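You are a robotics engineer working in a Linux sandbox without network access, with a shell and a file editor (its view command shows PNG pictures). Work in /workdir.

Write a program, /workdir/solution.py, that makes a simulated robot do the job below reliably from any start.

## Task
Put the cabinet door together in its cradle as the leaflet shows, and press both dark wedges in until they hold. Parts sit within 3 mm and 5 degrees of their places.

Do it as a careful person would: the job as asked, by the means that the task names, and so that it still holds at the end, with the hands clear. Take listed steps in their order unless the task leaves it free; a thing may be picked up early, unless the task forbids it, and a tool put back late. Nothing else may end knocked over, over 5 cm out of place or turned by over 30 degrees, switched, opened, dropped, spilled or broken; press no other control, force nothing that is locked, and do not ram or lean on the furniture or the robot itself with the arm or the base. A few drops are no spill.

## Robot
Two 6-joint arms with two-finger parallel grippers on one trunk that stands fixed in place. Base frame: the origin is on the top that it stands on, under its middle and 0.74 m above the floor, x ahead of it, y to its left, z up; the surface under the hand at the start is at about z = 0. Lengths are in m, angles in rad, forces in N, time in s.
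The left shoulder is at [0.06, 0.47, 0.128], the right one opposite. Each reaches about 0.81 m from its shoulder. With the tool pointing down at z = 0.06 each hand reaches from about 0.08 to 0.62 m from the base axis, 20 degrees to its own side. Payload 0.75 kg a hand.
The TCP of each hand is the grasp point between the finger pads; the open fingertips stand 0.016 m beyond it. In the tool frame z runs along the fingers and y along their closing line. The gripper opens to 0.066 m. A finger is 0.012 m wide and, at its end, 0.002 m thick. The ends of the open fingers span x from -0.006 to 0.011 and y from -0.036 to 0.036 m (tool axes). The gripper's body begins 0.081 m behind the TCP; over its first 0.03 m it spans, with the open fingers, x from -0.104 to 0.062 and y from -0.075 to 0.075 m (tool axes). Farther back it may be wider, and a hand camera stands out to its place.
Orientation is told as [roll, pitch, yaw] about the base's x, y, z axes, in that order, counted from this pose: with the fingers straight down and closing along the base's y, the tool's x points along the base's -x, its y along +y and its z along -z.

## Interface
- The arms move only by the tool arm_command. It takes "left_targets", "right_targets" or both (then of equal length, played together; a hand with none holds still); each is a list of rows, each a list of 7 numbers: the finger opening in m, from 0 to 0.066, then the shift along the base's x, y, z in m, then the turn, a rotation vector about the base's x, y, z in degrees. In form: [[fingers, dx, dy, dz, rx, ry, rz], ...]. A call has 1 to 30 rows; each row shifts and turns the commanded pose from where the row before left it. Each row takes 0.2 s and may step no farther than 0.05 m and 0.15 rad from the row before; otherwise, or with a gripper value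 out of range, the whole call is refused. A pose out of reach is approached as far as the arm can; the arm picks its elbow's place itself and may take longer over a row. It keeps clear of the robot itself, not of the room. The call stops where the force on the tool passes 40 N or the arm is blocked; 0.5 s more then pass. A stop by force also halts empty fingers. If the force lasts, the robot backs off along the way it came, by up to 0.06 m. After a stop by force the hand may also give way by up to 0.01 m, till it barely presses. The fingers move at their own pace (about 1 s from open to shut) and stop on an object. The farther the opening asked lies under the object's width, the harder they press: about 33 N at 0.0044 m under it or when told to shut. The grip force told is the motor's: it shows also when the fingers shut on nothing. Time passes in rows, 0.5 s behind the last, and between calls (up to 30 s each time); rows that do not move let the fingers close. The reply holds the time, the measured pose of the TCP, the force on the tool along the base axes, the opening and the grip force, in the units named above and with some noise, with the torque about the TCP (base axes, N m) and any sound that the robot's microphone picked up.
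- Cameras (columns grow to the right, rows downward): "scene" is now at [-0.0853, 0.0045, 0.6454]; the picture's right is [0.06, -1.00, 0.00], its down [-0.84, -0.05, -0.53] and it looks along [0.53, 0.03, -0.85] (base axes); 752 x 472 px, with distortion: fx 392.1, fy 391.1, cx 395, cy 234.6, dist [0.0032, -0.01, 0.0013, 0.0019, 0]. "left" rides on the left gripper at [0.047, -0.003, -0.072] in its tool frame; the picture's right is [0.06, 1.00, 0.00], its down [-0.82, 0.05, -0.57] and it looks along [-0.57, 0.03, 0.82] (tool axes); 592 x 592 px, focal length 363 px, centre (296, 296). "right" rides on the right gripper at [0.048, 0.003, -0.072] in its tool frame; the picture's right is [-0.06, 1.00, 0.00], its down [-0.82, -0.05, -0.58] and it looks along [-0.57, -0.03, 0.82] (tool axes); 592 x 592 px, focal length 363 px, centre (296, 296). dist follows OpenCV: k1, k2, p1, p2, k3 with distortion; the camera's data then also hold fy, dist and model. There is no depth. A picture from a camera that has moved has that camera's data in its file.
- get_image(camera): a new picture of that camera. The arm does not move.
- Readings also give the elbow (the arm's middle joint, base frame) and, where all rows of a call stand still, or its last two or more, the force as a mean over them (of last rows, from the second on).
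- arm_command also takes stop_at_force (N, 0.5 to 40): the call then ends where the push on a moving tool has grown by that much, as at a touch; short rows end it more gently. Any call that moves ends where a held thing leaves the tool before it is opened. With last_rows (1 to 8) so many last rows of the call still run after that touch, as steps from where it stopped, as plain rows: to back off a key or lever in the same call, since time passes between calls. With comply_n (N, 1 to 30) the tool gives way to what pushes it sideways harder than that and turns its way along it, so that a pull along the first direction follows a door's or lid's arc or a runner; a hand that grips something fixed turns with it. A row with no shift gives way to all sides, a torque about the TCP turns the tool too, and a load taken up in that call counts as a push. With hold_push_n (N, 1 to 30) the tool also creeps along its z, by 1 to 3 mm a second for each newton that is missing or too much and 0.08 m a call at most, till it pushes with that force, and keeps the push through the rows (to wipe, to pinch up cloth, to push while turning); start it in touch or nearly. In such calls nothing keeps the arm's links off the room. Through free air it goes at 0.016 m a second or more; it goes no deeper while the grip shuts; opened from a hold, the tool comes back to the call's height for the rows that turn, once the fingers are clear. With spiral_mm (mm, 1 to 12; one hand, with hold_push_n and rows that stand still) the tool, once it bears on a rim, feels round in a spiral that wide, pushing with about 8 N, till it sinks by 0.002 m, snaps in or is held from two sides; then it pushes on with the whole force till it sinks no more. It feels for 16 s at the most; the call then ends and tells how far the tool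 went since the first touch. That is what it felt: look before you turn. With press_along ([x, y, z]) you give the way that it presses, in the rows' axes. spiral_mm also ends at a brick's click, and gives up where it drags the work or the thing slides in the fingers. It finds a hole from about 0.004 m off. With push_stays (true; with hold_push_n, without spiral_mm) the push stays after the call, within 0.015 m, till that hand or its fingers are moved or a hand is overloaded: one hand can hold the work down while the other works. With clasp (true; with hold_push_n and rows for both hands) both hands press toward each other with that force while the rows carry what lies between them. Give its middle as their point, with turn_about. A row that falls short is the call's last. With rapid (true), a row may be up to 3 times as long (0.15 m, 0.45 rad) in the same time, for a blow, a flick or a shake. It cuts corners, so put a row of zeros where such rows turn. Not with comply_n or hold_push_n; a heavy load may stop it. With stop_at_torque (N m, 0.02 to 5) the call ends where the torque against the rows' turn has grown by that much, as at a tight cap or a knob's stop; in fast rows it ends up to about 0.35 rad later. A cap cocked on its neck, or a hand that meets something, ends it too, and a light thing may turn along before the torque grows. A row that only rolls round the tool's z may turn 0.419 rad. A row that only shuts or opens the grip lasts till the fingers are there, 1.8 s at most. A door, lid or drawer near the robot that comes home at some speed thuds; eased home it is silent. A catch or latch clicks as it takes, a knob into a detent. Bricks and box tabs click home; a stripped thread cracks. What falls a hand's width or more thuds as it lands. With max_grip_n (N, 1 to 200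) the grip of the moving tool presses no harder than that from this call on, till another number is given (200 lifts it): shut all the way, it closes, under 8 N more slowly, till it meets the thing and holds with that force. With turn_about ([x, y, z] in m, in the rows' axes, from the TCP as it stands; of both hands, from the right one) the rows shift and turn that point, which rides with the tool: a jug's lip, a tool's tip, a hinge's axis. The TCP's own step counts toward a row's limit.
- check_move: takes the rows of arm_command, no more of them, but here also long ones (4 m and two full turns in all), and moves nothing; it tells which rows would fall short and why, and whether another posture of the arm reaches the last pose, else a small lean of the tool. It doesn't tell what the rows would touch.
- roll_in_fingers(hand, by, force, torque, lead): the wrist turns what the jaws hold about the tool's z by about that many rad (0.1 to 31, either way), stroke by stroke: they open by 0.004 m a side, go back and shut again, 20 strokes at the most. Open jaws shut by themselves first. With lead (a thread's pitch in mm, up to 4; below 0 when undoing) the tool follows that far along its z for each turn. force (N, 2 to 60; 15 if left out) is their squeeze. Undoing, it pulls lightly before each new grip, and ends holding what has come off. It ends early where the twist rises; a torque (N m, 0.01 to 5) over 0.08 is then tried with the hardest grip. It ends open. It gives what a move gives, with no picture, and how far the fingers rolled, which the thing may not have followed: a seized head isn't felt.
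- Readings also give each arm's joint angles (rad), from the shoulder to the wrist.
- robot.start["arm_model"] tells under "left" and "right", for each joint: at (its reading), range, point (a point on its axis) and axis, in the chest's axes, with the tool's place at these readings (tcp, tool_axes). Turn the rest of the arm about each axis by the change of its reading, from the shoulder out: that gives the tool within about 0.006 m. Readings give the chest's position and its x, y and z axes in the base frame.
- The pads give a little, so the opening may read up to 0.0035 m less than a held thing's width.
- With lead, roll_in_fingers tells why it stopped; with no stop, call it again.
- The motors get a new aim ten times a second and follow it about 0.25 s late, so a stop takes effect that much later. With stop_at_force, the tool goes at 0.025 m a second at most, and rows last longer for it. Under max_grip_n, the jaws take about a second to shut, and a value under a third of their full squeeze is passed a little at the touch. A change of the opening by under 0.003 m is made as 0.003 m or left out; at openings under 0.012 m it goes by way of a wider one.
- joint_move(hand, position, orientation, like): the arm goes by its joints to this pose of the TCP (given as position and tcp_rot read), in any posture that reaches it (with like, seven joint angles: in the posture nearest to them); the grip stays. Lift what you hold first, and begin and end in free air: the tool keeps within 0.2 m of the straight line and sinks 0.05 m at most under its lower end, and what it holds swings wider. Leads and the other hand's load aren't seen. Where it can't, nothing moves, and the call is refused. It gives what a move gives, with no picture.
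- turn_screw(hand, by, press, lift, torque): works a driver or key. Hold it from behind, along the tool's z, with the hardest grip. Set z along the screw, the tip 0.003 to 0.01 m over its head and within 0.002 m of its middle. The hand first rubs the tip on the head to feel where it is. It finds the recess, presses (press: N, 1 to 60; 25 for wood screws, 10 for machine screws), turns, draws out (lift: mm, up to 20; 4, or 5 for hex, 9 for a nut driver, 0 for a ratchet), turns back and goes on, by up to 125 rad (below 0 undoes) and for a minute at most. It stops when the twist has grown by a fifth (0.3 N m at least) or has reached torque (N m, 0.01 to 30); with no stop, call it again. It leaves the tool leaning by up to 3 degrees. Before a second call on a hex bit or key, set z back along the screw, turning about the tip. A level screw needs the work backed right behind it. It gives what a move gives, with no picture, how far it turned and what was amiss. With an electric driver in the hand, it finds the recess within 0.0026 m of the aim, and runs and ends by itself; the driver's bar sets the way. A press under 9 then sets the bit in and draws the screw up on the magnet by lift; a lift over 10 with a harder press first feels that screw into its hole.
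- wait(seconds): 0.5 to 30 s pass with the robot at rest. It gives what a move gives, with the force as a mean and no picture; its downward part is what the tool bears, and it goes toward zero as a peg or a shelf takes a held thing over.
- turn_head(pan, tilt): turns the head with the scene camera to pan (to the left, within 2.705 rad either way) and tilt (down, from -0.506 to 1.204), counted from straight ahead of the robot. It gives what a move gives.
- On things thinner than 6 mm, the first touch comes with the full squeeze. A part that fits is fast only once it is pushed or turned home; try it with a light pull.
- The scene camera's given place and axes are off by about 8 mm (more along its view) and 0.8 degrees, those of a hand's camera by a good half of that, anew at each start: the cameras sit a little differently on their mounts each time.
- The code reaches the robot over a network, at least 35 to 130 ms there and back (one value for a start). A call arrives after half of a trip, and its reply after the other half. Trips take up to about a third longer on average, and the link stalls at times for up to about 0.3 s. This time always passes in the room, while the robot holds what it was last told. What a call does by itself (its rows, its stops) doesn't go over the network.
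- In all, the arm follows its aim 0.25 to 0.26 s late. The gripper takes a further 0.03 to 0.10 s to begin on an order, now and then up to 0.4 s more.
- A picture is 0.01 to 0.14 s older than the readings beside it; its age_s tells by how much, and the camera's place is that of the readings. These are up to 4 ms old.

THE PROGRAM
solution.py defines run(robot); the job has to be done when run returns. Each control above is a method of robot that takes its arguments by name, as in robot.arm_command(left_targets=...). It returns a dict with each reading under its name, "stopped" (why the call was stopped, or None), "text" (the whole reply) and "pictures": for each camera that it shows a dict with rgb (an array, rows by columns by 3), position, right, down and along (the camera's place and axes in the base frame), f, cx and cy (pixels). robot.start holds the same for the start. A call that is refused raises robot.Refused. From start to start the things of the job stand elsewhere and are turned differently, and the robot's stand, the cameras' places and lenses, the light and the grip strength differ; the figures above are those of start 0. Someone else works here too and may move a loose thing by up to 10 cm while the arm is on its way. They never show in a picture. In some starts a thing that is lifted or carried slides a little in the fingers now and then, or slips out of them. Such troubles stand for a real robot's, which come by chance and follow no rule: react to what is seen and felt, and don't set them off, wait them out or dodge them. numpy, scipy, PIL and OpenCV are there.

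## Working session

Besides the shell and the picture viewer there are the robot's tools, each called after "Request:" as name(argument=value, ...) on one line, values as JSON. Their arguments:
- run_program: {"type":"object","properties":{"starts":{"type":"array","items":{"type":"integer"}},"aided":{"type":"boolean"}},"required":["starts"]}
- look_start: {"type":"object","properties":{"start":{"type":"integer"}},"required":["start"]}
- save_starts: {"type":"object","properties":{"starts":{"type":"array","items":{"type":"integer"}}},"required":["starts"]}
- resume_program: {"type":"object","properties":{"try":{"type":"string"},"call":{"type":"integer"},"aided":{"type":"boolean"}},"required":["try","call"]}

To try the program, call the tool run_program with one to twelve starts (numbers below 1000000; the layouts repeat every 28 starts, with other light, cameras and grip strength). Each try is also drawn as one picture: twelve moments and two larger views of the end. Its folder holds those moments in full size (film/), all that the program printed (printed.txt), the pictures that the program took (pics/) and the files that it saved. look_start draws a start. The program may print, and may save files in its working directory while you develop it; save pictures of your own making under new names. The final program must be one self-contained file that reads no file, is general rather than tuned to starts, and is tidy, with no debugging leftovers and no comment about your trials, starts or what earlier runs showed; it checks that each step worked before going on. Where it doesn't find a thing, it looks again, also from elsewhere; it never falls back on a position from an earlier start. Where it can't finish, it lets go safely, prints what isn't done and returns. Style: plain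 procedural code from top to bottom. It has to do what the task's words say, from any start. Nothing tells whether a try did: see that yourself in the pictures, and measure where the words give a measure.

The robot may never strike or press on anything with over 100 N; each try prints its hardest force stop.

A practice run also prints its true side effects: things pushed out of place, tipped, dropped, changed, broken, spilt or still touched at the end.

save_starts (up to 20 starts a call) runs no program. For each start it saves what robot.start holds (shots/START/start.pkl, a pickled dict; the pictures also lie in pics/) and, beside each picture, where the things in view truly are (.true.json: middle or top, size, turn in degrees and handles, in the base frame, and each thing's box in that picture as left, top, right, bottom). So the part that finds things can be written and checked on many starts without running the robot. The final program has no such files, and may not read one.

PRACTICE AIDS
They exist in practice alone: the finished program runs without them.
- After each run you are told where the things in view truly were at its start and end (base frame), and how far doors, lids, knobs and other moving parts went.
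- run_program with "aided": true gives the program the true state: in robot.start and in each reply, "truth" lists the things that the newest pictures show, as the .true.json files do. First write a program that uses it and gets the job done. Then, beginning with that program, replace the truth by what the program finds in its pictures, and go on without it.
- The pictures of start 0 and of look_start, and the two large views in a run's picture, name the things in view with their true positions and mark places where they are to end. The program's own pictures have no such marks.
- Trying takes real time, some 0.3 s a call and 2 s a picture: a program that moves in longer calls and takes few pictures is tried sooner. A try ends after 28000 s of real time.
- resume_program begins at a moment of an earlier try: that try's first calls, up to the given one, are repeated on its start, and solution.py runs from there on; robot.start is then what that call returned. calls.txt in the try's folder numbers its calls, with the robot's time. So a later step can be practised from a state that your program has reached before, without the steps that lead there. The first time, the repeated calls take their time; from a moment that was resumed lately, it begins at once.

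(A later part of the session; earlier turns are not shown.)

```bash
cd /workdir; dev/lg.sh 036_start203 1250 1560 | sed -E 's/ +/ /g' | grep -v "find $" | cut -c1-150 | head -90; cat src/e_plan.py
```

```text
1253 -> [ 212.12 -342.2 5.32]
1254 TEXT right hand out of reach, approached as far as the arm can: row 4 (row 4: the arm would meet the robot's body; short by 0.008 m and 0.0 rad)
1275 recall wedge 2
1275 -> False
1275 find wedge
1275 -> score 1.02 s0.80 w0.40 n85 [ 198.71 -374. 3.44]
1275 -> None
1277 take_one ['wedge 2']
1286 refit wedge 2 1 1280:s0.77 w0.40 n107 moved [-0.3 -0.4 0.8|-1.1 -1.9 0.1] seat [24.3 188.9 -211.2|-64.7 59.1 26.3]
1286 plan_tweeze wedge 2
1286 -> w48 o56 cost -1.7
1286 pick wedge 2 right clz ap[0.5 0.9 0. ] pin[-1 -8 -1] cost -1.7
1289 TEXT right hand out of reach, approached as far as the arm can: row 5 (row 5: the arm would meet the robot's body; short by 0.009 m and 0.0 rad)
1292 refit wedge 2 1 1291:s0.00 w0.00 n0 1292:s0.57 w0.32 n55 moved [0.3 -0.2 -0.9|-0.0 -0.0 -0.2] seat [24.1 189.0 -212.1|-64.5 59.2 26.1]
1293 TEXT right hand out of reach, approached as far as the arm can: row 3 (row 3: the arm would meet the robot's body; short by 0.008 m and 0.0 rad)
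1294 TEXT right hand out of reach, approached as far as the arm can: row 2 (row 2: the arm would meet the robot's body; short by 0.006 m and 0.0 rad)
1295 TEXT right hand out of reach, approached as far as the arm can: row 6 (row 6: the arm would meet the robot's body; short by 0.004 m and 0.0 rad)
1296 TROUBLE the fingers did not get hold of the wedge
1300 take_one ['wedge 2']
1300 plan_tweeze wedge 2
1300 -> None
1300 drag wedge 2
1305 feel_down 
1313 -> [ 198.98 -375.88 6.98]
1334 recall wedge 2
1334 -> False
1334 find wedge
1334 -> score 1.09 s0.85 w0.44 n94 [ 199.11 -373.68 3.05]
1334 -> None
1336 take_one ['wedge 2']
1349 refit wedge 2 1 1340:s0.78 w0.39 n137 moved [-0.1 0.5 0.6|-1.2 0.7 0.0] seat [23.7 187.6 -211.9|-2.8 101.2 92.2]
1349 plan_tweeze wedge 2
1349 -> w48 o56 cost -0.5
1349 pick wedge 2 right clz ap[ 0.9 -0.5 0. ] pin[-8 2 0] cost -0.5
1353 TEXT right hand out of reach, approached as far as the arm can: row 5 (row 5: the arm would meet the robot's body; short by 0.009 m and 0.0 rad)
1356 refit wedge 2 1 1355:s0.00 w0.00 n0 1356:s0.77 w0.37 n45 moved [0.5 -0.6 -0.4|-0.0 -0.1 -0.2] seat [23.2 188.3 -212.2|-2.5 101.2 92.1]
1357 TEXT right hand out of reach, approached as far as the arm can: row 3 (row 3: the arm would meet the robot's body; short by 0.009 m and 0.0 rad)
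1358 TEXT right hand out of reach, approached as far as the arm can: row 2 (row 2: the arm would meet the robot's body; short by 0.004 m and 0.0 rad)
1359 TEXT right hand out of reach, approached as far as the arm can: row 5 (row 5: the arm would meet the robot's body; short by 0.006 m and 0.0 rad)
1360 TROUBLE the fingers did not get hold of the wedge
1364 take_one ['wedge 2']
1364 plan_tweeze wedge 2
1364 -> None
1364 drag wedge 2
1368 feel_down 
1376 -> [ 199.27 -375.55 5.17]
1397 recall wedge 2
1397 -> loose
1399 take_one ['wedge 2']
1399 plan_tweeze wedge 2
1399 -> None
1399 drag wedge 2
1403 feel_down 
1411 -> [ 212.14 -326.01 6.72]
1412 TEXT right hand out of reach, approached as far as the arm can: row 2 (row 2: the arm would meet the robot's body; short by 0.008 m and 0.0 rad)
1431 recall wedge 2
1431 -> False
1431 find wedge
1431 -> score 1.03 s0.84 w0.53 n80 [ 204.79 -341.03 3.43]
1431 -> None
1433 take_one ['wedge 2']
1439 refit wedge 2 1 1436:s0.88 w0.56 n79 moved [0.3 -0.1 -0.4|-1.6 1.6 -1.3] seat [17.9 155.6 -212.5|-47.2 82.0 51.1]
1439 plan_tweeze wedge 2
1439 -> None
1439 drag wedge 2
1445 feel_down 
1453 -> [ 198.15 -354.37 7.2 ]
1454 TEXT right hand out of reach, approached as far as the arm can: row 5 (row 5: the arm would meet the robot's body; short by 0.003 m and 0.0 rad)
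1475 recall wedge 2
1475 -> loose
1477 take_one ['wedge 2']
1477 plan_tweeze wedge 2
1477 -> w48 o56 cost -0.3
1477 pick wedge 2 right clz ap[0.9 0.3 0.1] pin[-7 -5 -1] cost -0.3
1481 TEXT right hand out of reach, approached as far as the arm can: row 5 (row 5: the arm would meet the robot's body; short by 0.009 m and 0.0 rad)
1484 refit wedge 2 1 1483:s0.00 w0.00 n0 1484:s0.78 w0.44 n47 moved [0.2 0.1 -0.2|-0.0 0.0 0.3] seat [27.4 183.1 -212.8|-47.9 81.1 52.2]
1485 TEXT right hand out of reach, approached as far as the arm can: row 3 (row 3: the arm would meet the robot's body; short by 0.008 m and 0.0 rad)
1486 TEXT right hand out of reach, approached as far as the arm can: row 2 (row 2: the arm would meet the robot's body; short by 0.004 m and 0.0 rad)
1487 TEXT right hand out of reach, approached as far as the arm can: row 5 (row 5: the arm would meet the robot's body; short by 0.009 m and 0.0 rad)
1488 TROUBLE the fingers did not get hold of the wedge
1492 take_one ['wedge 2']
1492 plan_tweeze wedge 2
1492 -> w48 o61 cost -1.3
1492 pick wedge 2 right clz ap[0.9 0.5 0.1] pin[-8 -3 0] cost -1.3
1496 TEXT right hand out of reach, approached as far as the arm can: row 5 (row 5: the arm would meet the robot's body; short by 0.01 m and 0.0 rad)
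1499 refit wedge 2 1 1498:s0.00 w0.00 n0 1499:s0.92 w0.69 n36 moved [0.5 -0.4 -0.1|0.2 0.1 -0.1] seat [26.9 183.5 -212.9|-47.9 81.1 52.0]
1500 TEXT right hand out of reach, approached as far as the arm can: row 3 (row 3: the arm would meet the robot's body; short by 0.009 m and 0.0 rad)
1501 TEXT right hand out of reach, approached as far as the arm can: row 2 (row 2: the arm would meet the robot's body; short by 0.005 m and 0.0 rad)
1502 TEXT right hand out of reach, approached as far as the arm can: row 6 (row 6: the arm would meet the robot's body; short by 0.005 m and 0.0 rad)
1503 TROUBLE the fingers did not get hold of the wedge
# ---------------------------------------------------------------- room to move

# Balls that cover the arm, as x, y, z and radius in millimetres in each link's frame.
FINGER_BALLS = np.array([
    (3, 1, 15, 1.5), (7, 1, 15, 1.5), (0, 2.5, 8, 2.5), (9, 2.5, 8, 2.5), (-2, 4, 0, 3.7), (10, 4, 0, 3.7),
    (-5, 6, -10, 5.5), (12, 6, -10, 5.5), (-9, 8.5, -22, 7.5), (14, 8.5, -22, 7.5), (-13, 11, -35, 10),
    (16, 11, -35, 10), (-14, 14, -50, 13), (15, 14, -50, 13), (-10, 15, -66, 13), (10, 15, -66, 13)]) / 1000
PALM_BALLS = np.array(
    [(x, y, -88, 16) for x in (-10, 10) for y in (-64, -42, -20, 0, 20, 42, 64)]
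    + [(51, 0, -82, 15), (32, 0, -85, 9), (-8, 0, -118, 32), (-60, 0, -125, 24), (-85, 2, -120, 30),
       (-108, 2, -112, 28)]) / 1000
LINK_BALLS = {1: np.array([(0, 0, z, 28) for z in (120, 165, 210, 255)] + [(20, 0, 300, 45)]) / 1000,
              2: np.array([(0, 0, z, r) for z, r in ((0, 52), (50, 50), (95, 40), (135, 28), (170, 28),
                                                     (205, 38), (245, 38))]) / 1000,
              4: np.array([(0, 0, 0, 42), (0, 0, 40, 32)]) / 1000}
LEVERS = np.array([0.6, 0.6, 0.5, 0.25, 0.3, 0.15])
PARKED = np.array([0.0, -0.6, 1.6, 0.0, 1.9, 0.0])
ROOM = 0.022


def hand_balls(opening):
    finger = FINGER_BALLS + [0, opening / 2, 0, 0]
    return np.vstack([finger, finger * [1, -1, 1, 1], PALM_BALLS])


def gaps_to(bodies, centres, radii):
    """For each row of balls, their least distance from the bodies; at most about ROOM."""
    points, sizes = centres.reshape(-1, 3), np.broadcast_to(radii, centres.shape[:-1]).ravel()
    gaps = np.full(len(points), ROOM + 0.01)
    for shape, frame in bodies:
        local = (points - frame[:3, 3]) @ frame[:3, :3]
        near = np.nonzero(np.maximum(shape["low"] - local, local - shape["high"]).max(1) - sizes < gaps)[0]
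        if len(near):
            local = local[near]
            outside = np.maximum(shape["boxes"][:, 0] - local[:, None], local[:, None] - shape["boxes"][:, 1])
            to_box = np.linalg.norm(np.maximum(outside, 0), axis=2) + np.minimum(outside.max(2), 0)
            planes = shape["planes"]
            to_planes = (np.tensordot(local, planes[..., :3], (1, 2)) + planes[..., 3]).max(2)
            gaps[near] = np.minimum(gaps[near], np.maximum(to_box, to_planes).min(1) - sizes[near])
    return gaps.reshape(centres.shape[:-1]).min(-1)


def placed_balls(axes, origin, balls):
    return balls[:, :3] @ np.swapaxes(axes, -1, -2) + origin[..., None, :]


def room_for(arm, joints, bodies, opening, load=None, floor=0.0):
    """The least clearance of the arm and its load, from the bodies and from itself, in each posture."""
    axes, origins = links(arm["hand"], np.reshape(joints, (-1, 6)), arm["errors"])
    own = hand_balls(opening) if load is None else np.vstack([hand_balls(opening), load])
    hand = placed_balls(axes[5], origins[5], own)
    limbs = np.concatenate([placed_balls(axes[k], origins[k], balls) for k, balls in LINK_BALLS.items()], 1)
    sizes = np.vstack(list(LINK_BALLS.values()))[:, 3]
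    outer, outer_sizes = np.concatenate([hand, limbs[:, 5:]], 1), np.r_[own[:, 3], sizes[5:]]
    trunk = POLE + [(SHAPES["head"], pose()), (SHAPES["foot"], pose())]
    inner = np.linalg.norm(hand[:, :, None] - limbs[:, None, :-2], axis=3) - own[:, 3, None] - sizes[:-2]
    return np.min([gaps_to(bodies + trunk, outer, outer_sizes), gaps_to(bodies, limbs[:, :5], sizes[:5]),
                   gaps_to([base_of(arm)], outer, outer_sizes + 0.012),
                   (outer[..., 2] - outer_sizes).min(1) - floor, inner.min((1, 2)) + 0.015], 0)


def load_balls(shape, grip):
    points = apply(grip, np.vstack([shape["skin"][:70], shape["points"][::len(shape["points"]) // 40 + 1]]))
    return np.c_[points, np.full(len(points), 0.002)]


def outreach(joints):
    """How far the wrist is ahead of the waist's axis. Near that axis the robot may choose to swing the waist round."""
    return (UPPER_ARM[0] * np.cos(joints[..., 1]) + UPPER_ARM[2] * np.sin(joints[..., 1])
            + FOREARM * np.sin(joints[..., 1] + joints[..., 2]))


def route(start, goal, room, spare, rng):
    """Postures that lead from start to goal with room to spare, or None. room(postures) tells the clearance."""
    ends = np.array([start, goal])
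    at_ends = np.minimum(room(ends), spare) - 0.002
    lowest = np.r_[LOWEST[:2], 0.75, LOWEST[3:]]        # the elbow stays well bent

    def passable(one, two):
        path = np.linspace(one, two, 2 + int(np.abs(two - one) @ LEVERS / 0.025))
        if outreach(path).min() < min(0.08, outreach(ends).min() - 0.001):
            return False
        need = np.minimum((at_ends + 3.6 * spare * np.abs(path[:, None] - ends) @ LEVERS).min(1), spare)
        return all((room(path[part]) >= need[part]).all() for part in (np.s_[2::5], np.s_[:]) if len(path[part]))

    trees, path = [[(start, None)], [(goal, None)]], [start, goal] if passable(start, goal) else None
    for attempt in range(900):
        if path:
            break
        grown, other = trees[attempt % 2], trees[1 - attempt % 2]
        aim = rng.uniform(np.maximum(ends.min(0) - 0.9, lowest), np.minimum(ends.max(0) + 0.9, HIGHEST))
        if attempt % 6 < 2:
            aim = grown[rng.integers(len(grown))][0] - rng.uniform(0, 0.4, 6) * [0, 1, 1, 0, 0, 0]
        parent = min(grown, key=lambda node: length((node[0] - aim) * LEVERS))
        stride = min(1.0, rng.uniform(0.04, 0.3) / (length((aim - parent[0]) * LEVERS) + 1e-9))
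        node = (np.clip(parent[0] + stride * (aim - parent[0]), np.minimum(lowest, parent[0]), HIGHEST), parent)
        if not passable(parent[0], node[0]):
            continue
        grown.append(node)
        twin = min(other, key=lambda near: length((near[0] - node[0]) * LEVERS))
        if passable(node[0], twin[0]):
            path = []
            for branch in (twin, node) if attempt % 2 else (node, twin):
                path.reverse()
                while branch:
                    path.append(branch[0])
                    branch = branch[1]
    if not path:
        return None
    short, at = [], 0
    while at < len(path) - 1:
        at = next(k for k in range(len(path) - 1, at, -1) if k == at + 1 or passable(path[at], path[k]))
        short.append(path[at])
    return short


def strain(joints):
    """A cost for postures near a stretched or folded elbow, a straight wrist or a joint's end."""
    return (4 * np.maximum(np.abs(joints[..., 2] - 1.6) - 0.85, 0) + 4 * np.maximum(0.45 - np.abs(joints[..., 4]), 0)
            + 2 * np.maximum(0.25 - np.minimum(joints - LOWEST, HIGHEST - joints), 0).sum(-1)
            + 0.05 * np.abs(joints[..., 3]))


def reachable(arm, tools):
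    """For chains of tool poses (chains, poses, 4, 4): which of them the arm can follow, its joints, their strain."""
    joints = postures(arm["hand"], tools, arm["errors"])
    smooth = (np.abs(np.diff(joints, axis=2)) < 0.9).all((2, 3)) & np.isfinite(joints).all((2, 3))
    smooth &= ((np.abs(joints[..., 4]) > 0.15) & (joints[..., 2] > 0.6) & (outreach(joints) > 0.08)).all(2)
    way, chain = np.nonzero(smooth)
    return chain, joints[way, chain], strain(joints[way, chain]).max(1, initial=0)


# ---------------------------------------------------------------- grasps

PINCH = np.array([0.003, 0.0, 0.008])       # the middle of the pads, in the tool's frame
FINGERTIP = np.array([0.005, 0.0, 0.017])
BACK_OFF = 0.045
SLACK = 0.01            # how much wider than a part the fingers must be able to open

# Per kind: the axis that the fingers close along, the width there, and the places to pinch, in millimetres.
PINCHES = {
    "rail": [(0, 20, [(0, y, z) for y in (-12, 0, 12) for z in range(-48, 49, 16)]),
             (1, 45, [(x, 0, z) for x in (-4, 0, 4) for z in range(-48, 49, 16)]),
             (1, 27, [(x, 0, z) for x in (-1.5, 1.5) for z in (-76, 76)])],
    "panel": [(0, 16, [(0, y, z) for y in (-20, -10, 0, 10, 20) for z in range(-28, 29, 14)])],
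    "upper stile": [(0, 20, [(0, y, z) for y in (-24, -12, 0, 12, 24) for z in (-12, 0, 8, 14, 18)]),
                    (2, 45, [(x, y, 0) for x in (-1, 1) for y in (-20, -8, 8, 20)])],
    "wedge": [(0, 7.4, [(0, y, z) for y in (-6, -3, 0, 3, 6) for z in (-14, 0, 8, 14, 17, 19)]),
              (1, 9.5, [(x, 0, z) for x in (-6.5, 0, 6.5) for z in (-12, 2, 14)])],
}
OFF_CENTRE = {"rail": 6, "panel": 15, "upper stile": 30, "wedge": 6}        # cost for each metre
HALF_TURNS = [pose(), turn(z=np.pi), turn(y=np.pi), turn(x=np.pi)]
SYMMETRIES = {"rail": HALF_TURNS, "middle rail": HALF_TURNS, "end rail": HALF_TURNS[::2], "panel": HALF_TURNS,
              "upper stile": HALF_TURNS[:2], "wedge": HALF_TURNS[:2]}


def make_grasps(kind):
    """Tool poses in the part's frame that hold it, with their widths and a cost for an unsure hold."""
    tools, widths, costs = [], [], []
    shape = SHAPES[kind]
    for axis, width, pinches in PINCHES[kind]:
        closing, first = np.eye(3)[axis], np.eye(3)[(axis + 1) % 3]
        for pinch in np.array(pinches) / 1000:
            for angle in np.radians(np.arange(0, 360, 7.5 if kind == "wedge" else 15)):
                along = rotation(closing * angle) @ first
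                shallow = max(0.0, 0.008 - np.delete(shape["high"] - np.abs(pinch), axis).min())
                for line in (closing, -closing):
                    axes = np.array([np.cross(line, along), line, along]).T
                    tools.append(pose(axes, pinch - axes @ PINCH))
                    widths.append(width / 1000)
                    costs.append(length(pinch[:2] if kind == "upper stile" else pinch)
                                 * OFF_CENTRE[kind] + 100 * shallow + (width == 27))
    tools, widths, costs = np.array(tools), np.array(widths), np.array(costs)
    clear = np.zeros(len(tools), bool)
    for width in np.unique(widths):
        balls, these = hand_balls(width + SLACK), tools[widths == width]
        clear[widths == width] = gaps_to([(shape, pose())], placed_balls(these[:, :3, :3], these[:, :3, 3], balls),
                                         balls[:, 3]) > 0.0032
    return tools[clear], widths[clear], costs[clear]


GRASPS = {kind: make_grasps(kind) for kind in PINCHES}
GRASPS["end rail"] = GRASPS["middle rail"] = GRASPS["rail"]


def hands_apart(tools, width, tool, other_width):
    """Clearance between hands at these poses and one more hand, as the first come in and shut and it lets go."""
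    gaps = []
    for back, slack, other_back, other_slack in ((BACK_OFF, 0.016, 0, 0), (0.02, 0.016, 0, 0), (0, 0.016, 0, 0),
                                                 (0, 0, 0, 0), (0, 0, 0, 0.012), (0, 0, 0.02, 0.012)):
        moved, balls = tools @ shift(z=-back), hand_balls(min(OPEN, width + slack))
        gaps.append(gaps_to(hand_bodies(tool @ shift(z=-other_back), other_width + other_slack),
                            placed_balls(moved[:, :3, :3], moved[:, :3, 3], balls), balls[:, 3]))
    return np.min(gaps, 0)
```

View /workdir/runs/036_start203/film.png

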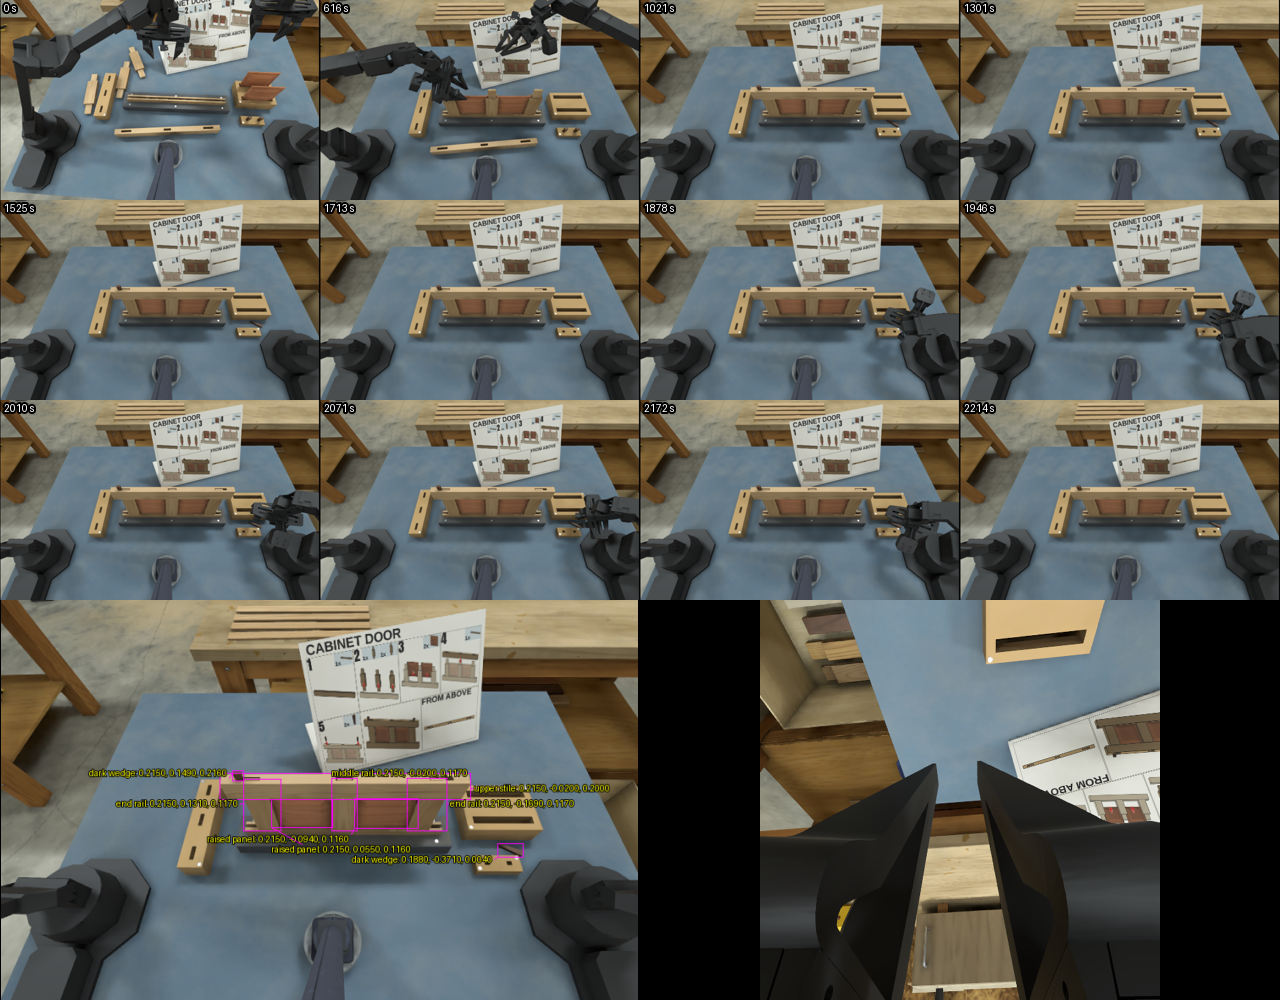

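```bash
cd /workdir; grep -c "meet the robot" runs/0[123]*/log.txt | grep -v ":0" | head -40; cat dev/lib.py; sed -n '/^def base_of/,/^$/p;/^def arm_bodies/,/^$/p;/^def hand_bodies/,/^$/p' src/*.py; grep -n '"base"\|"foot"\|"head"\|POLE\|"pole"' src/c_shapes.py src/b_kin.py src/a_base.py
```

```text
runs/014_start22/log.txt:3
runs/014_start34/log.txt:21
runs/019_start12/log.txt:1
runs/023_start120/log.txt:6
runs/026_start148/log.txt:1
runs/027_start154/log.txt:4
runs/027_start163/log.txt:1
runs/036_start202/log.txt:4
runs/036_start203/log.txt:59
runs/036_start207/log.txt:8
runs/036_start209/log.txt:1
import sys,pickle,glob,json,time,os
SRC=sorted(glob.glob('/workdir/src/[a-z]_*.py'))
for f in SRC: exec(compile(open(f).read(),f,'exec'),globals())
np.set_printoptions(precision=3,suppress=True,linewidth=200)
def grid(ims,cols,path='/workdir/v/a.png',scale=1):
    h=max(i.shape[0] for i in ims);w=max(i.shape[1] for i in ims);rows=(len(ims)+cols-1)//cols
    o=np.zeros((rows*h,cols*w,3),np.uint8)
    for k,i in enumerate(ims): o[k//cols*h:k//cols*h+i.shape[0],k%cols*w:k%cols*w+i.shape[1]]=i
    cv2.imwrite(path,cv2.resize(o,None,fx=scale,fy=scale,interpolation=cv2.INTER_AREA)[...,::-1])
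def truth_of(st): return json.load(open(f'/workdir/shots/{st}/pics/000_scene.true.json'))['things']
def cradle_of(truth):
    low=[t for t in truth if t['name']=='lower stile']
    c=low[0]['centre'] if low else np.round(np.mean([t['centre'] for t in truth if 'panel' in t['name']],0)-[.051,-.33,0],3)
    return shift(c[0],c[1])
def true_bodies(truth):
    C=cradle_of(truth);b={k:(SHAPES[k],C@shift(*v)) for k,v in JIG.items()}
    for i,t in enumerate(truth):
        k={'upper stile':'upper stile','end rail':'rail','middle rail':'rail','raised panel':'panel','dark wedge':'wedge','door leaflet':'leaflet'}.get(t['name'])
        R=rotation([0,0,np.radians(t['yaw']+90)])@rotation([0,np.radians(t['tilt'] if t['tilt']>5 else 0),0]);c=list(t['centre'])
        if k=='leaflet': c[2]=0
        if k: b[k+str(i)]=(SHAPES[k],pose(R,c))
    return b
def outline(im,C,f,c,bodies,col=(0,255,0)):
    for sh,T in bodies:
        for s in sh['solids']:
            X=apply(inverse(C)@T,s)
            if (X[:,2]<.005).any(): continue
            cv2.polylines(im,[cv2.convexHull(np.clip((X[:,:2]/X[:,2:]*f+c),-3000,3000).astype(np.int32))],True,col,1)
    return im
def dots(view,bodies,numbers,scale=1):
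    im=cv2.resize(np.clip(view['image'],0,255).astype(np.uint8),None,fx=scale,fy=scale,interpolation=cv2.INTER_CUBIC);s=edge_samples(view,bodies,numbers,2)
    if len(s['points']):
        o,w=edges_near(view,s,4)
        for uv,g in zip(s['pixels'],((np.abs(o)<1)&(w>.2)).any(1)): cv2.circle(im,tuple(int(round(x)) for x in (uv+.5)*scale-.5),0 if scale<2 else 1,(0,255,0) if g else (255,0,255),-1)
    return im
def base_of(arm):
    return SHAPES["arm base"], shift(*SHOULDER[arm["hand"]][:2] + arm["errors"][:2])

def hand_bodies(tool, opening):
    finger = shift(y=opening / 2)
    return [(SHAPES["finger"], tool @ finger), (SHAPES["finger"], tool @ np.diag([1, -1, 1, 1]) @ finger),
            (SHAPES["gripper"], tool)]

def arm_bodies(arm, joints=None):
    """The arm, as it stands now or in the given posture, as shapes with their poses."""
    axes, origins = links(arm["hand"], arm["joints"] if joints is None else joints, arm["errors"])
    limbs = [(SHAPES[name], pose(axes[k], origins[k])) for name, k in (("wrist", 4), ("forearm", 2), ("upper arm", 1))]
    return hand_bodies(pose(axes[5], origins[5]), arm["width"]) + limbs + [base_of(arm)]

src/c_shapes.py:132:        "pole": solid_of([drum(50, 0, 45), block(35, 30, 45, 130),
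src/c_shapes.py:134:        "head": solid_of([box(-200, -40, -80, 80, 440, 720)], ROBOT),
src/c_shapes.py:135:        "foot": solid_of([drum(60, 0, 55)], ROBOT),         # the robot won't let a hand come nearer to the pole's foot
src/c_shapes.py:147:POLE = [(SHAPES["pole"], pose())]
```

```bash
cd /workdir; cat src/b_kin.py; sed -n 95,166p src/c_shapes.py
```

```text
# ---------------------------------------------------------------- arms

SIDE = {"left": -1.0, "right": 1.0}
SHOULDER = {"left": np.array([0.06, 0.47, 0.128]), "right": np.array([0.06, -0.47, 0.128])}
UPPER_ARM = np.array([0.06, 0.0, 0.3])
FOREARM, WRIST = 0.3, 0.1997
JOINT_AXIS = (2, 1, 1, 2, 1, 2)
LOWEST = np.array([-2.95, -1.7, 0.42, -2.95, -1.75, -2.95])
HIGHEST = np.array([2.95, 1.15, 3.0, 2.95, 2.12, 2.95])
TOOL_DOWN = np.diag([-1.0, 1.0, -1.0])

# An arm's errors: its base (shift, turn), its six joint zeros, its camera's mount (shift, turn).
ERROR_SPREAD = np.r_[[0.010] * 3, [0.015] * 3, 0.01, 0.012, 0.012, 0.045, 0.035, 0.045,
                     [0.005] * 3, [0.008] * 3]
NO_ERRORS = np.zeros(18)


def about(axis, angles):
    """Rotations about one of the three axes, for an array of angles."""
    result = np.zeros(np.shape(angles) + (3, 3))
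    i, j = (axis + 1) % 3, (axis + 2) % 3
    result[..., axis, axis] = 1
    result[..., i, i] = result[..., j, j] = np.cos(angles)
    result[..., j, i] = np.sin(angles)
    result[..., i, j] = -np.sin(angles)
    return result


def links(hand, joints, errors):
    """Axes and origins of the six links; the last one has its origin at the TCP."""
    joints = np.asarray(joints) + errors[6:12]
    axes = rotation(errors[3:6])
    origin = SHOULDER[hand] + errors[:3] + np.zeros(joints.shape[:-1] + (3,))
    all_axes, origins = [], []
    for k, axis in enumerate(JOINT_AXIS):
        if k == 2:
            origin = origin + axes @ UPPER_ARM
        if k in (3, 5):
            origin = origin + axes[..., 2] * (FOREARM if k == 3 else WRIST)
        axes = axes @ about(axis, joints[..., k] * (SIDE[hand] if axis == 2 else 1))
        all_axes.append(axes)
        origins.append(origin)
    return all_axes, origins


def tool_pose(hand, joints, errors):
    axes, origins = links(hand, joints, errors)
    return pose(axes[5], origins[5])


def postures(hand, tools, errors):
    """Joint readings for an array of tool poses, with the wrist either way round; NaN if none."""
    base = rotation(errors[3:6])
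    wrist = (tools[..., :3, 3] - WRIST * tools[..., :3, 2] - SHOULDER[hand] - errors[:3]) @ base
    upper, lean = length(UPPER_ARM), np.arctan2(UPPER_ARM[0], UPPER_ARM[2])
    reach = np.linalg.norm(wrist, axis=-1)
    reach = np.where((reach < upper + FOREARM - 0.004) & (reach > 0.1), reach, np.nan)
    waist = np.arctan2(wrist[..., 1], wrist[..., 0])
    rise = (np.arctan2(np.hypot(wrist[..., 0], wrist[..., 1]), wrist[..., 2])
            - np.arccos((upper ** 2 + reach ** 2 - FOREARM ** 2) / (2 * upper * reach)))
    bend = np.arccos((reach ** 2 - upper ** 2 - FOREARM ** 2) / (2 * upper * FOREARM))
    rest = np.swapaxes(base @ about(2, waist) @ about(1, rise + bend), -1, -2) @ tools[..., :3, :3]
    result = []
    for way in (1, -1):
        joints = np.stack([
            SIDE[hand] * waist, rise - lean, bend + lean,
            SIDE[hand] * np.arctan2(way * rest[..., 1, 2], way * rest[..., 0, 2]),
            way * np.arccos(np.clip(rest[..., 2, 2], -1, 1)),
            SIDE[hand] * np.arctan2(way * rest[..., 2, 1], -way * rest[..., 2, 0])], -1) - errors[6:12]
        joints[~((joints > LOWEST) & (joints < HIGHEST)).all(-1)] = np.nan
        result.append(joints)
    return np.array(result)


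def joint_slopes(hand, axes, origins, point):
    """How a frame at this point of the hand shifts and turns with each joint."""
    lines = np.array([axes[k][:, axis] * (SIDE[hand] if axis == 2 else 1) for k, axis in enumerate(JOINT_AXIS)])
    return np.c_[np.cross(lines, point - np.array(origins)), lines].T


def camera_model(arm, joints):
    """The hand camera's pose at these readings, and how it changes with the arm's errors."""
    hand, errors = arm["hand"], arm["errors"]
    axes, origins = links(hand, joints, errors)
    camera = pose(axes[5], origins[5]) @ nudged(arm["mount"], errors[12:])
    slope = np.zeros((6, 18))
    slope[:, :6] = carried_to(origins[0], camera[:3, 3])
    slope[:, 6:12] = joint_slopes(hand, axes, origins, camera[:3, 3])
    slope[:3, 12:15] = slope[3:, 15:] = axes[5]
    return camera, slope


def calibrate(arm):
    """Fits the arm's errors to all the camera poses that its pictures have given."""
    for round_ in range(5):
        weight = np.diag(ERROR_SPREAD ** -2.0)
        pull = -weight @ arm["errors"]
        for joints, seen, trust in arm["sightings"]:
            camera, slope = camera_model(arm, joints)
            miss = difference(seen, camera)
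            trust = trust / (1 + (miss @ trust @ miss / 60 if round_ > 1 else 0))
            weight += slope.T @ trust @ slope
            pull += slope.T @ trust @ miss
        arm["doubt"] = np.linalg.inv(weight)
        arm["errors"] = arm["errors"] + arm["doubt"] @ pull


    return lips + [box(-4, 4, *core, -60, 60)] + tenons


def make_shapes():
    mortises = [middle + side for middle in (-150, 0, 150) for side in (-13.75, 13.75)]
    cradle = [box(-36, -10, -220, 220, 0, 36), box(10, 36, -220, 220, 0, 36), block(10, 200, 0, 12),
              box(-10, 10, 200, 220, 0, 36), box(-10, 10, -220, -200, 0, 36)]
    rail_rack = slotted(25, 105, 0, 46.4, 4.1, [m + s for m in (-75, 0, 75) for s in (-14, 14)])
    panel_rack = slotted(75, 55, 0, 49, 61, [-40.3, -23.7, 23.7, 40.3])
    panel = [np.vstack([block(3.4, 56.5, -64, 64), block(0.6, 60.5, -68, 68)]),
             np.vstack([block(3.4, 49.2, -56.7, 56.7), block(8, 32.5, -40, 40)])]
    leaflet = np.vstack([block(96, 210, 0, 0), box(60, 66, -210, 210, 265, 265)])
    return {
        "cradle": shape_of(cradle, GREY, [(x, y, 36) for x in (-24, 24) for y in (-190, 0, 190)]),
        "lower stile": shape_of(slotted(10, 200, 12, 57, 4, mortises, (12, 48)), WOOD),
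        "rail rack": shape_of([solid[:, [1, 0, 2]] for solid in rail_rack], WOOD),
        "panel rack": shape_of([solid[:, [1, 0, 2]] for solid in panel_rack], WOOD),
        "wedge block": shape_of([block(17, 45, 0, 21)], WOOD),
        "leaflet": shape_of([leaflet], PAPER),
        "racks": shape_of([block(10, 200, 36, 57), box(-85, 125, 275, 325, 0, 46),
                           box(-5, 105, -405, -255, 0, 49), box(-82, -48, -355, -265, 0, 21)], WOOD),
        "rail": shape_of(rail_solids((-22.5, 22.5)), WOOD),
        "end rail": shape_of(rail_solids((-22.5, 13.5)), WOOD),
        "middle rail": shape_of(rail_solids((-13.5, 13.5)), WOOD),
        "panel": shape_of(panel, RED),
        "upper stile": shape_of(slotted(10, 200, -22.5, 22.5, 4, [-174.3, *mortises[1:5], 174.3],
                                        (-13.5, 22.5)), WOOD),
        "wedge": shape_of([np.vstack([block(3.7, 6, 24, 24), block(3.7, 3, -24, -24)])], BROWN),
        "finger": solid_of([np.vstack([box(2, 8, -0.5, 3, 17, 17), box(-26, 28, 4, 25, -46, -53),
                                       box(-21, 22, 4, 26, -76, -76)])], ROBOT),
        "gripper": solid_of([box(-22, 23, -76, 76, -101, -74), box(-39, 23, -20, 20, -136, -74),
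                             box(39, 63, -11, 11, -93, -72), box(-130, -39, -24, 28, -140, -92)], ROBOT),
        "wrist": solid_of([block(26, 28, -25, 66)], ROBOT),
        "forearm": solid_of([block(30, 45, -35, 90), block(20, 22, 90, 190), block(27, 35, 190, 320)], ROBOT),
        "upper arm": solid_of([block(32, 55, -35, 70), block(20, 22, 70, 310),
                               box(-20, 90, -45, 45, 268, 332)], ROBOT),
        "arm base": solid_of([drum(112, 0, 12), drum(62, 0, 150), box(-230, 0, -60, 60, 0, 70)], ROBOT),
        "pole": solid_of([drum(50, 0, 45), block(35, 30, 45, 130),
                          np.vstack([block(22, 20, 130, 130), box(-170, -120, -20, 20, 420, 420)])], ROBOT),
        "head": solid_of([box(-200, -40, -80, 80, 440, 720)], ROBOT),
        "foot": solid_of([drum(60, 0, 55)], ROBOT),         # the robot won't let a hand come nearer to the pole's foot
    }


SHAPES = make_shapes()

# The jig: where its racks are first looked for beside the cradle, and where they hold the panels and wedges.
CRADLE = {"cradle": (0, 0), "lower stile": (0, 0)}
RACKS = {"rail rack": (0.02, 0.30), "panel rack": (0.05, -0.33), "wedge block": (-0.065, -0.31)}
JIG = {**CRADLE, **RACKS}
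STOCK = {"panel 1": ("panel rack", (-0.031, 0, 0.074)), "panel 2": ("panel rack", (0.033, 0, 0.074)),
         "wedge 1": ("wedge block", (0, 0.022, 0.028)), "wedge 2": ("wedge block", (0, -0.022, 0.028))}
POLE = [(SHAPES["pole"], pose())]


def base_of(arm):
    return SHAPES["arm base"], shift(*SHOULDER[arm["hand"]][:2] + arm["errors"][:2])


def hand_bodies(tool, opening):
    finger = shift(y=opening / 2)
    return [(SHAPES["finger"], tool @ finger), (SHAPES["finger"], tool @ np.diag([1, -1, 1, 1]) @ finger),
            (SHAPES["gripper"], tool)]


def arm_bodies(arm, joints=None):
    """The arm, as it stands now or in the given posture, as shapes with their poses."""
    axes, origins = links(arm["hand"], arm["joints"] if joints is None else joints, arm["errors"])
    limbs = [(SHAPES[name], pose(axes[k], origins[k])) for name, k in (("wrist", 4), ("forearm", 2), ("upper arm", 1))]
    return hand_bodies(pose(axes[5], origins[5]), arm["width"]) + limbs + [base_of(arm)]
```

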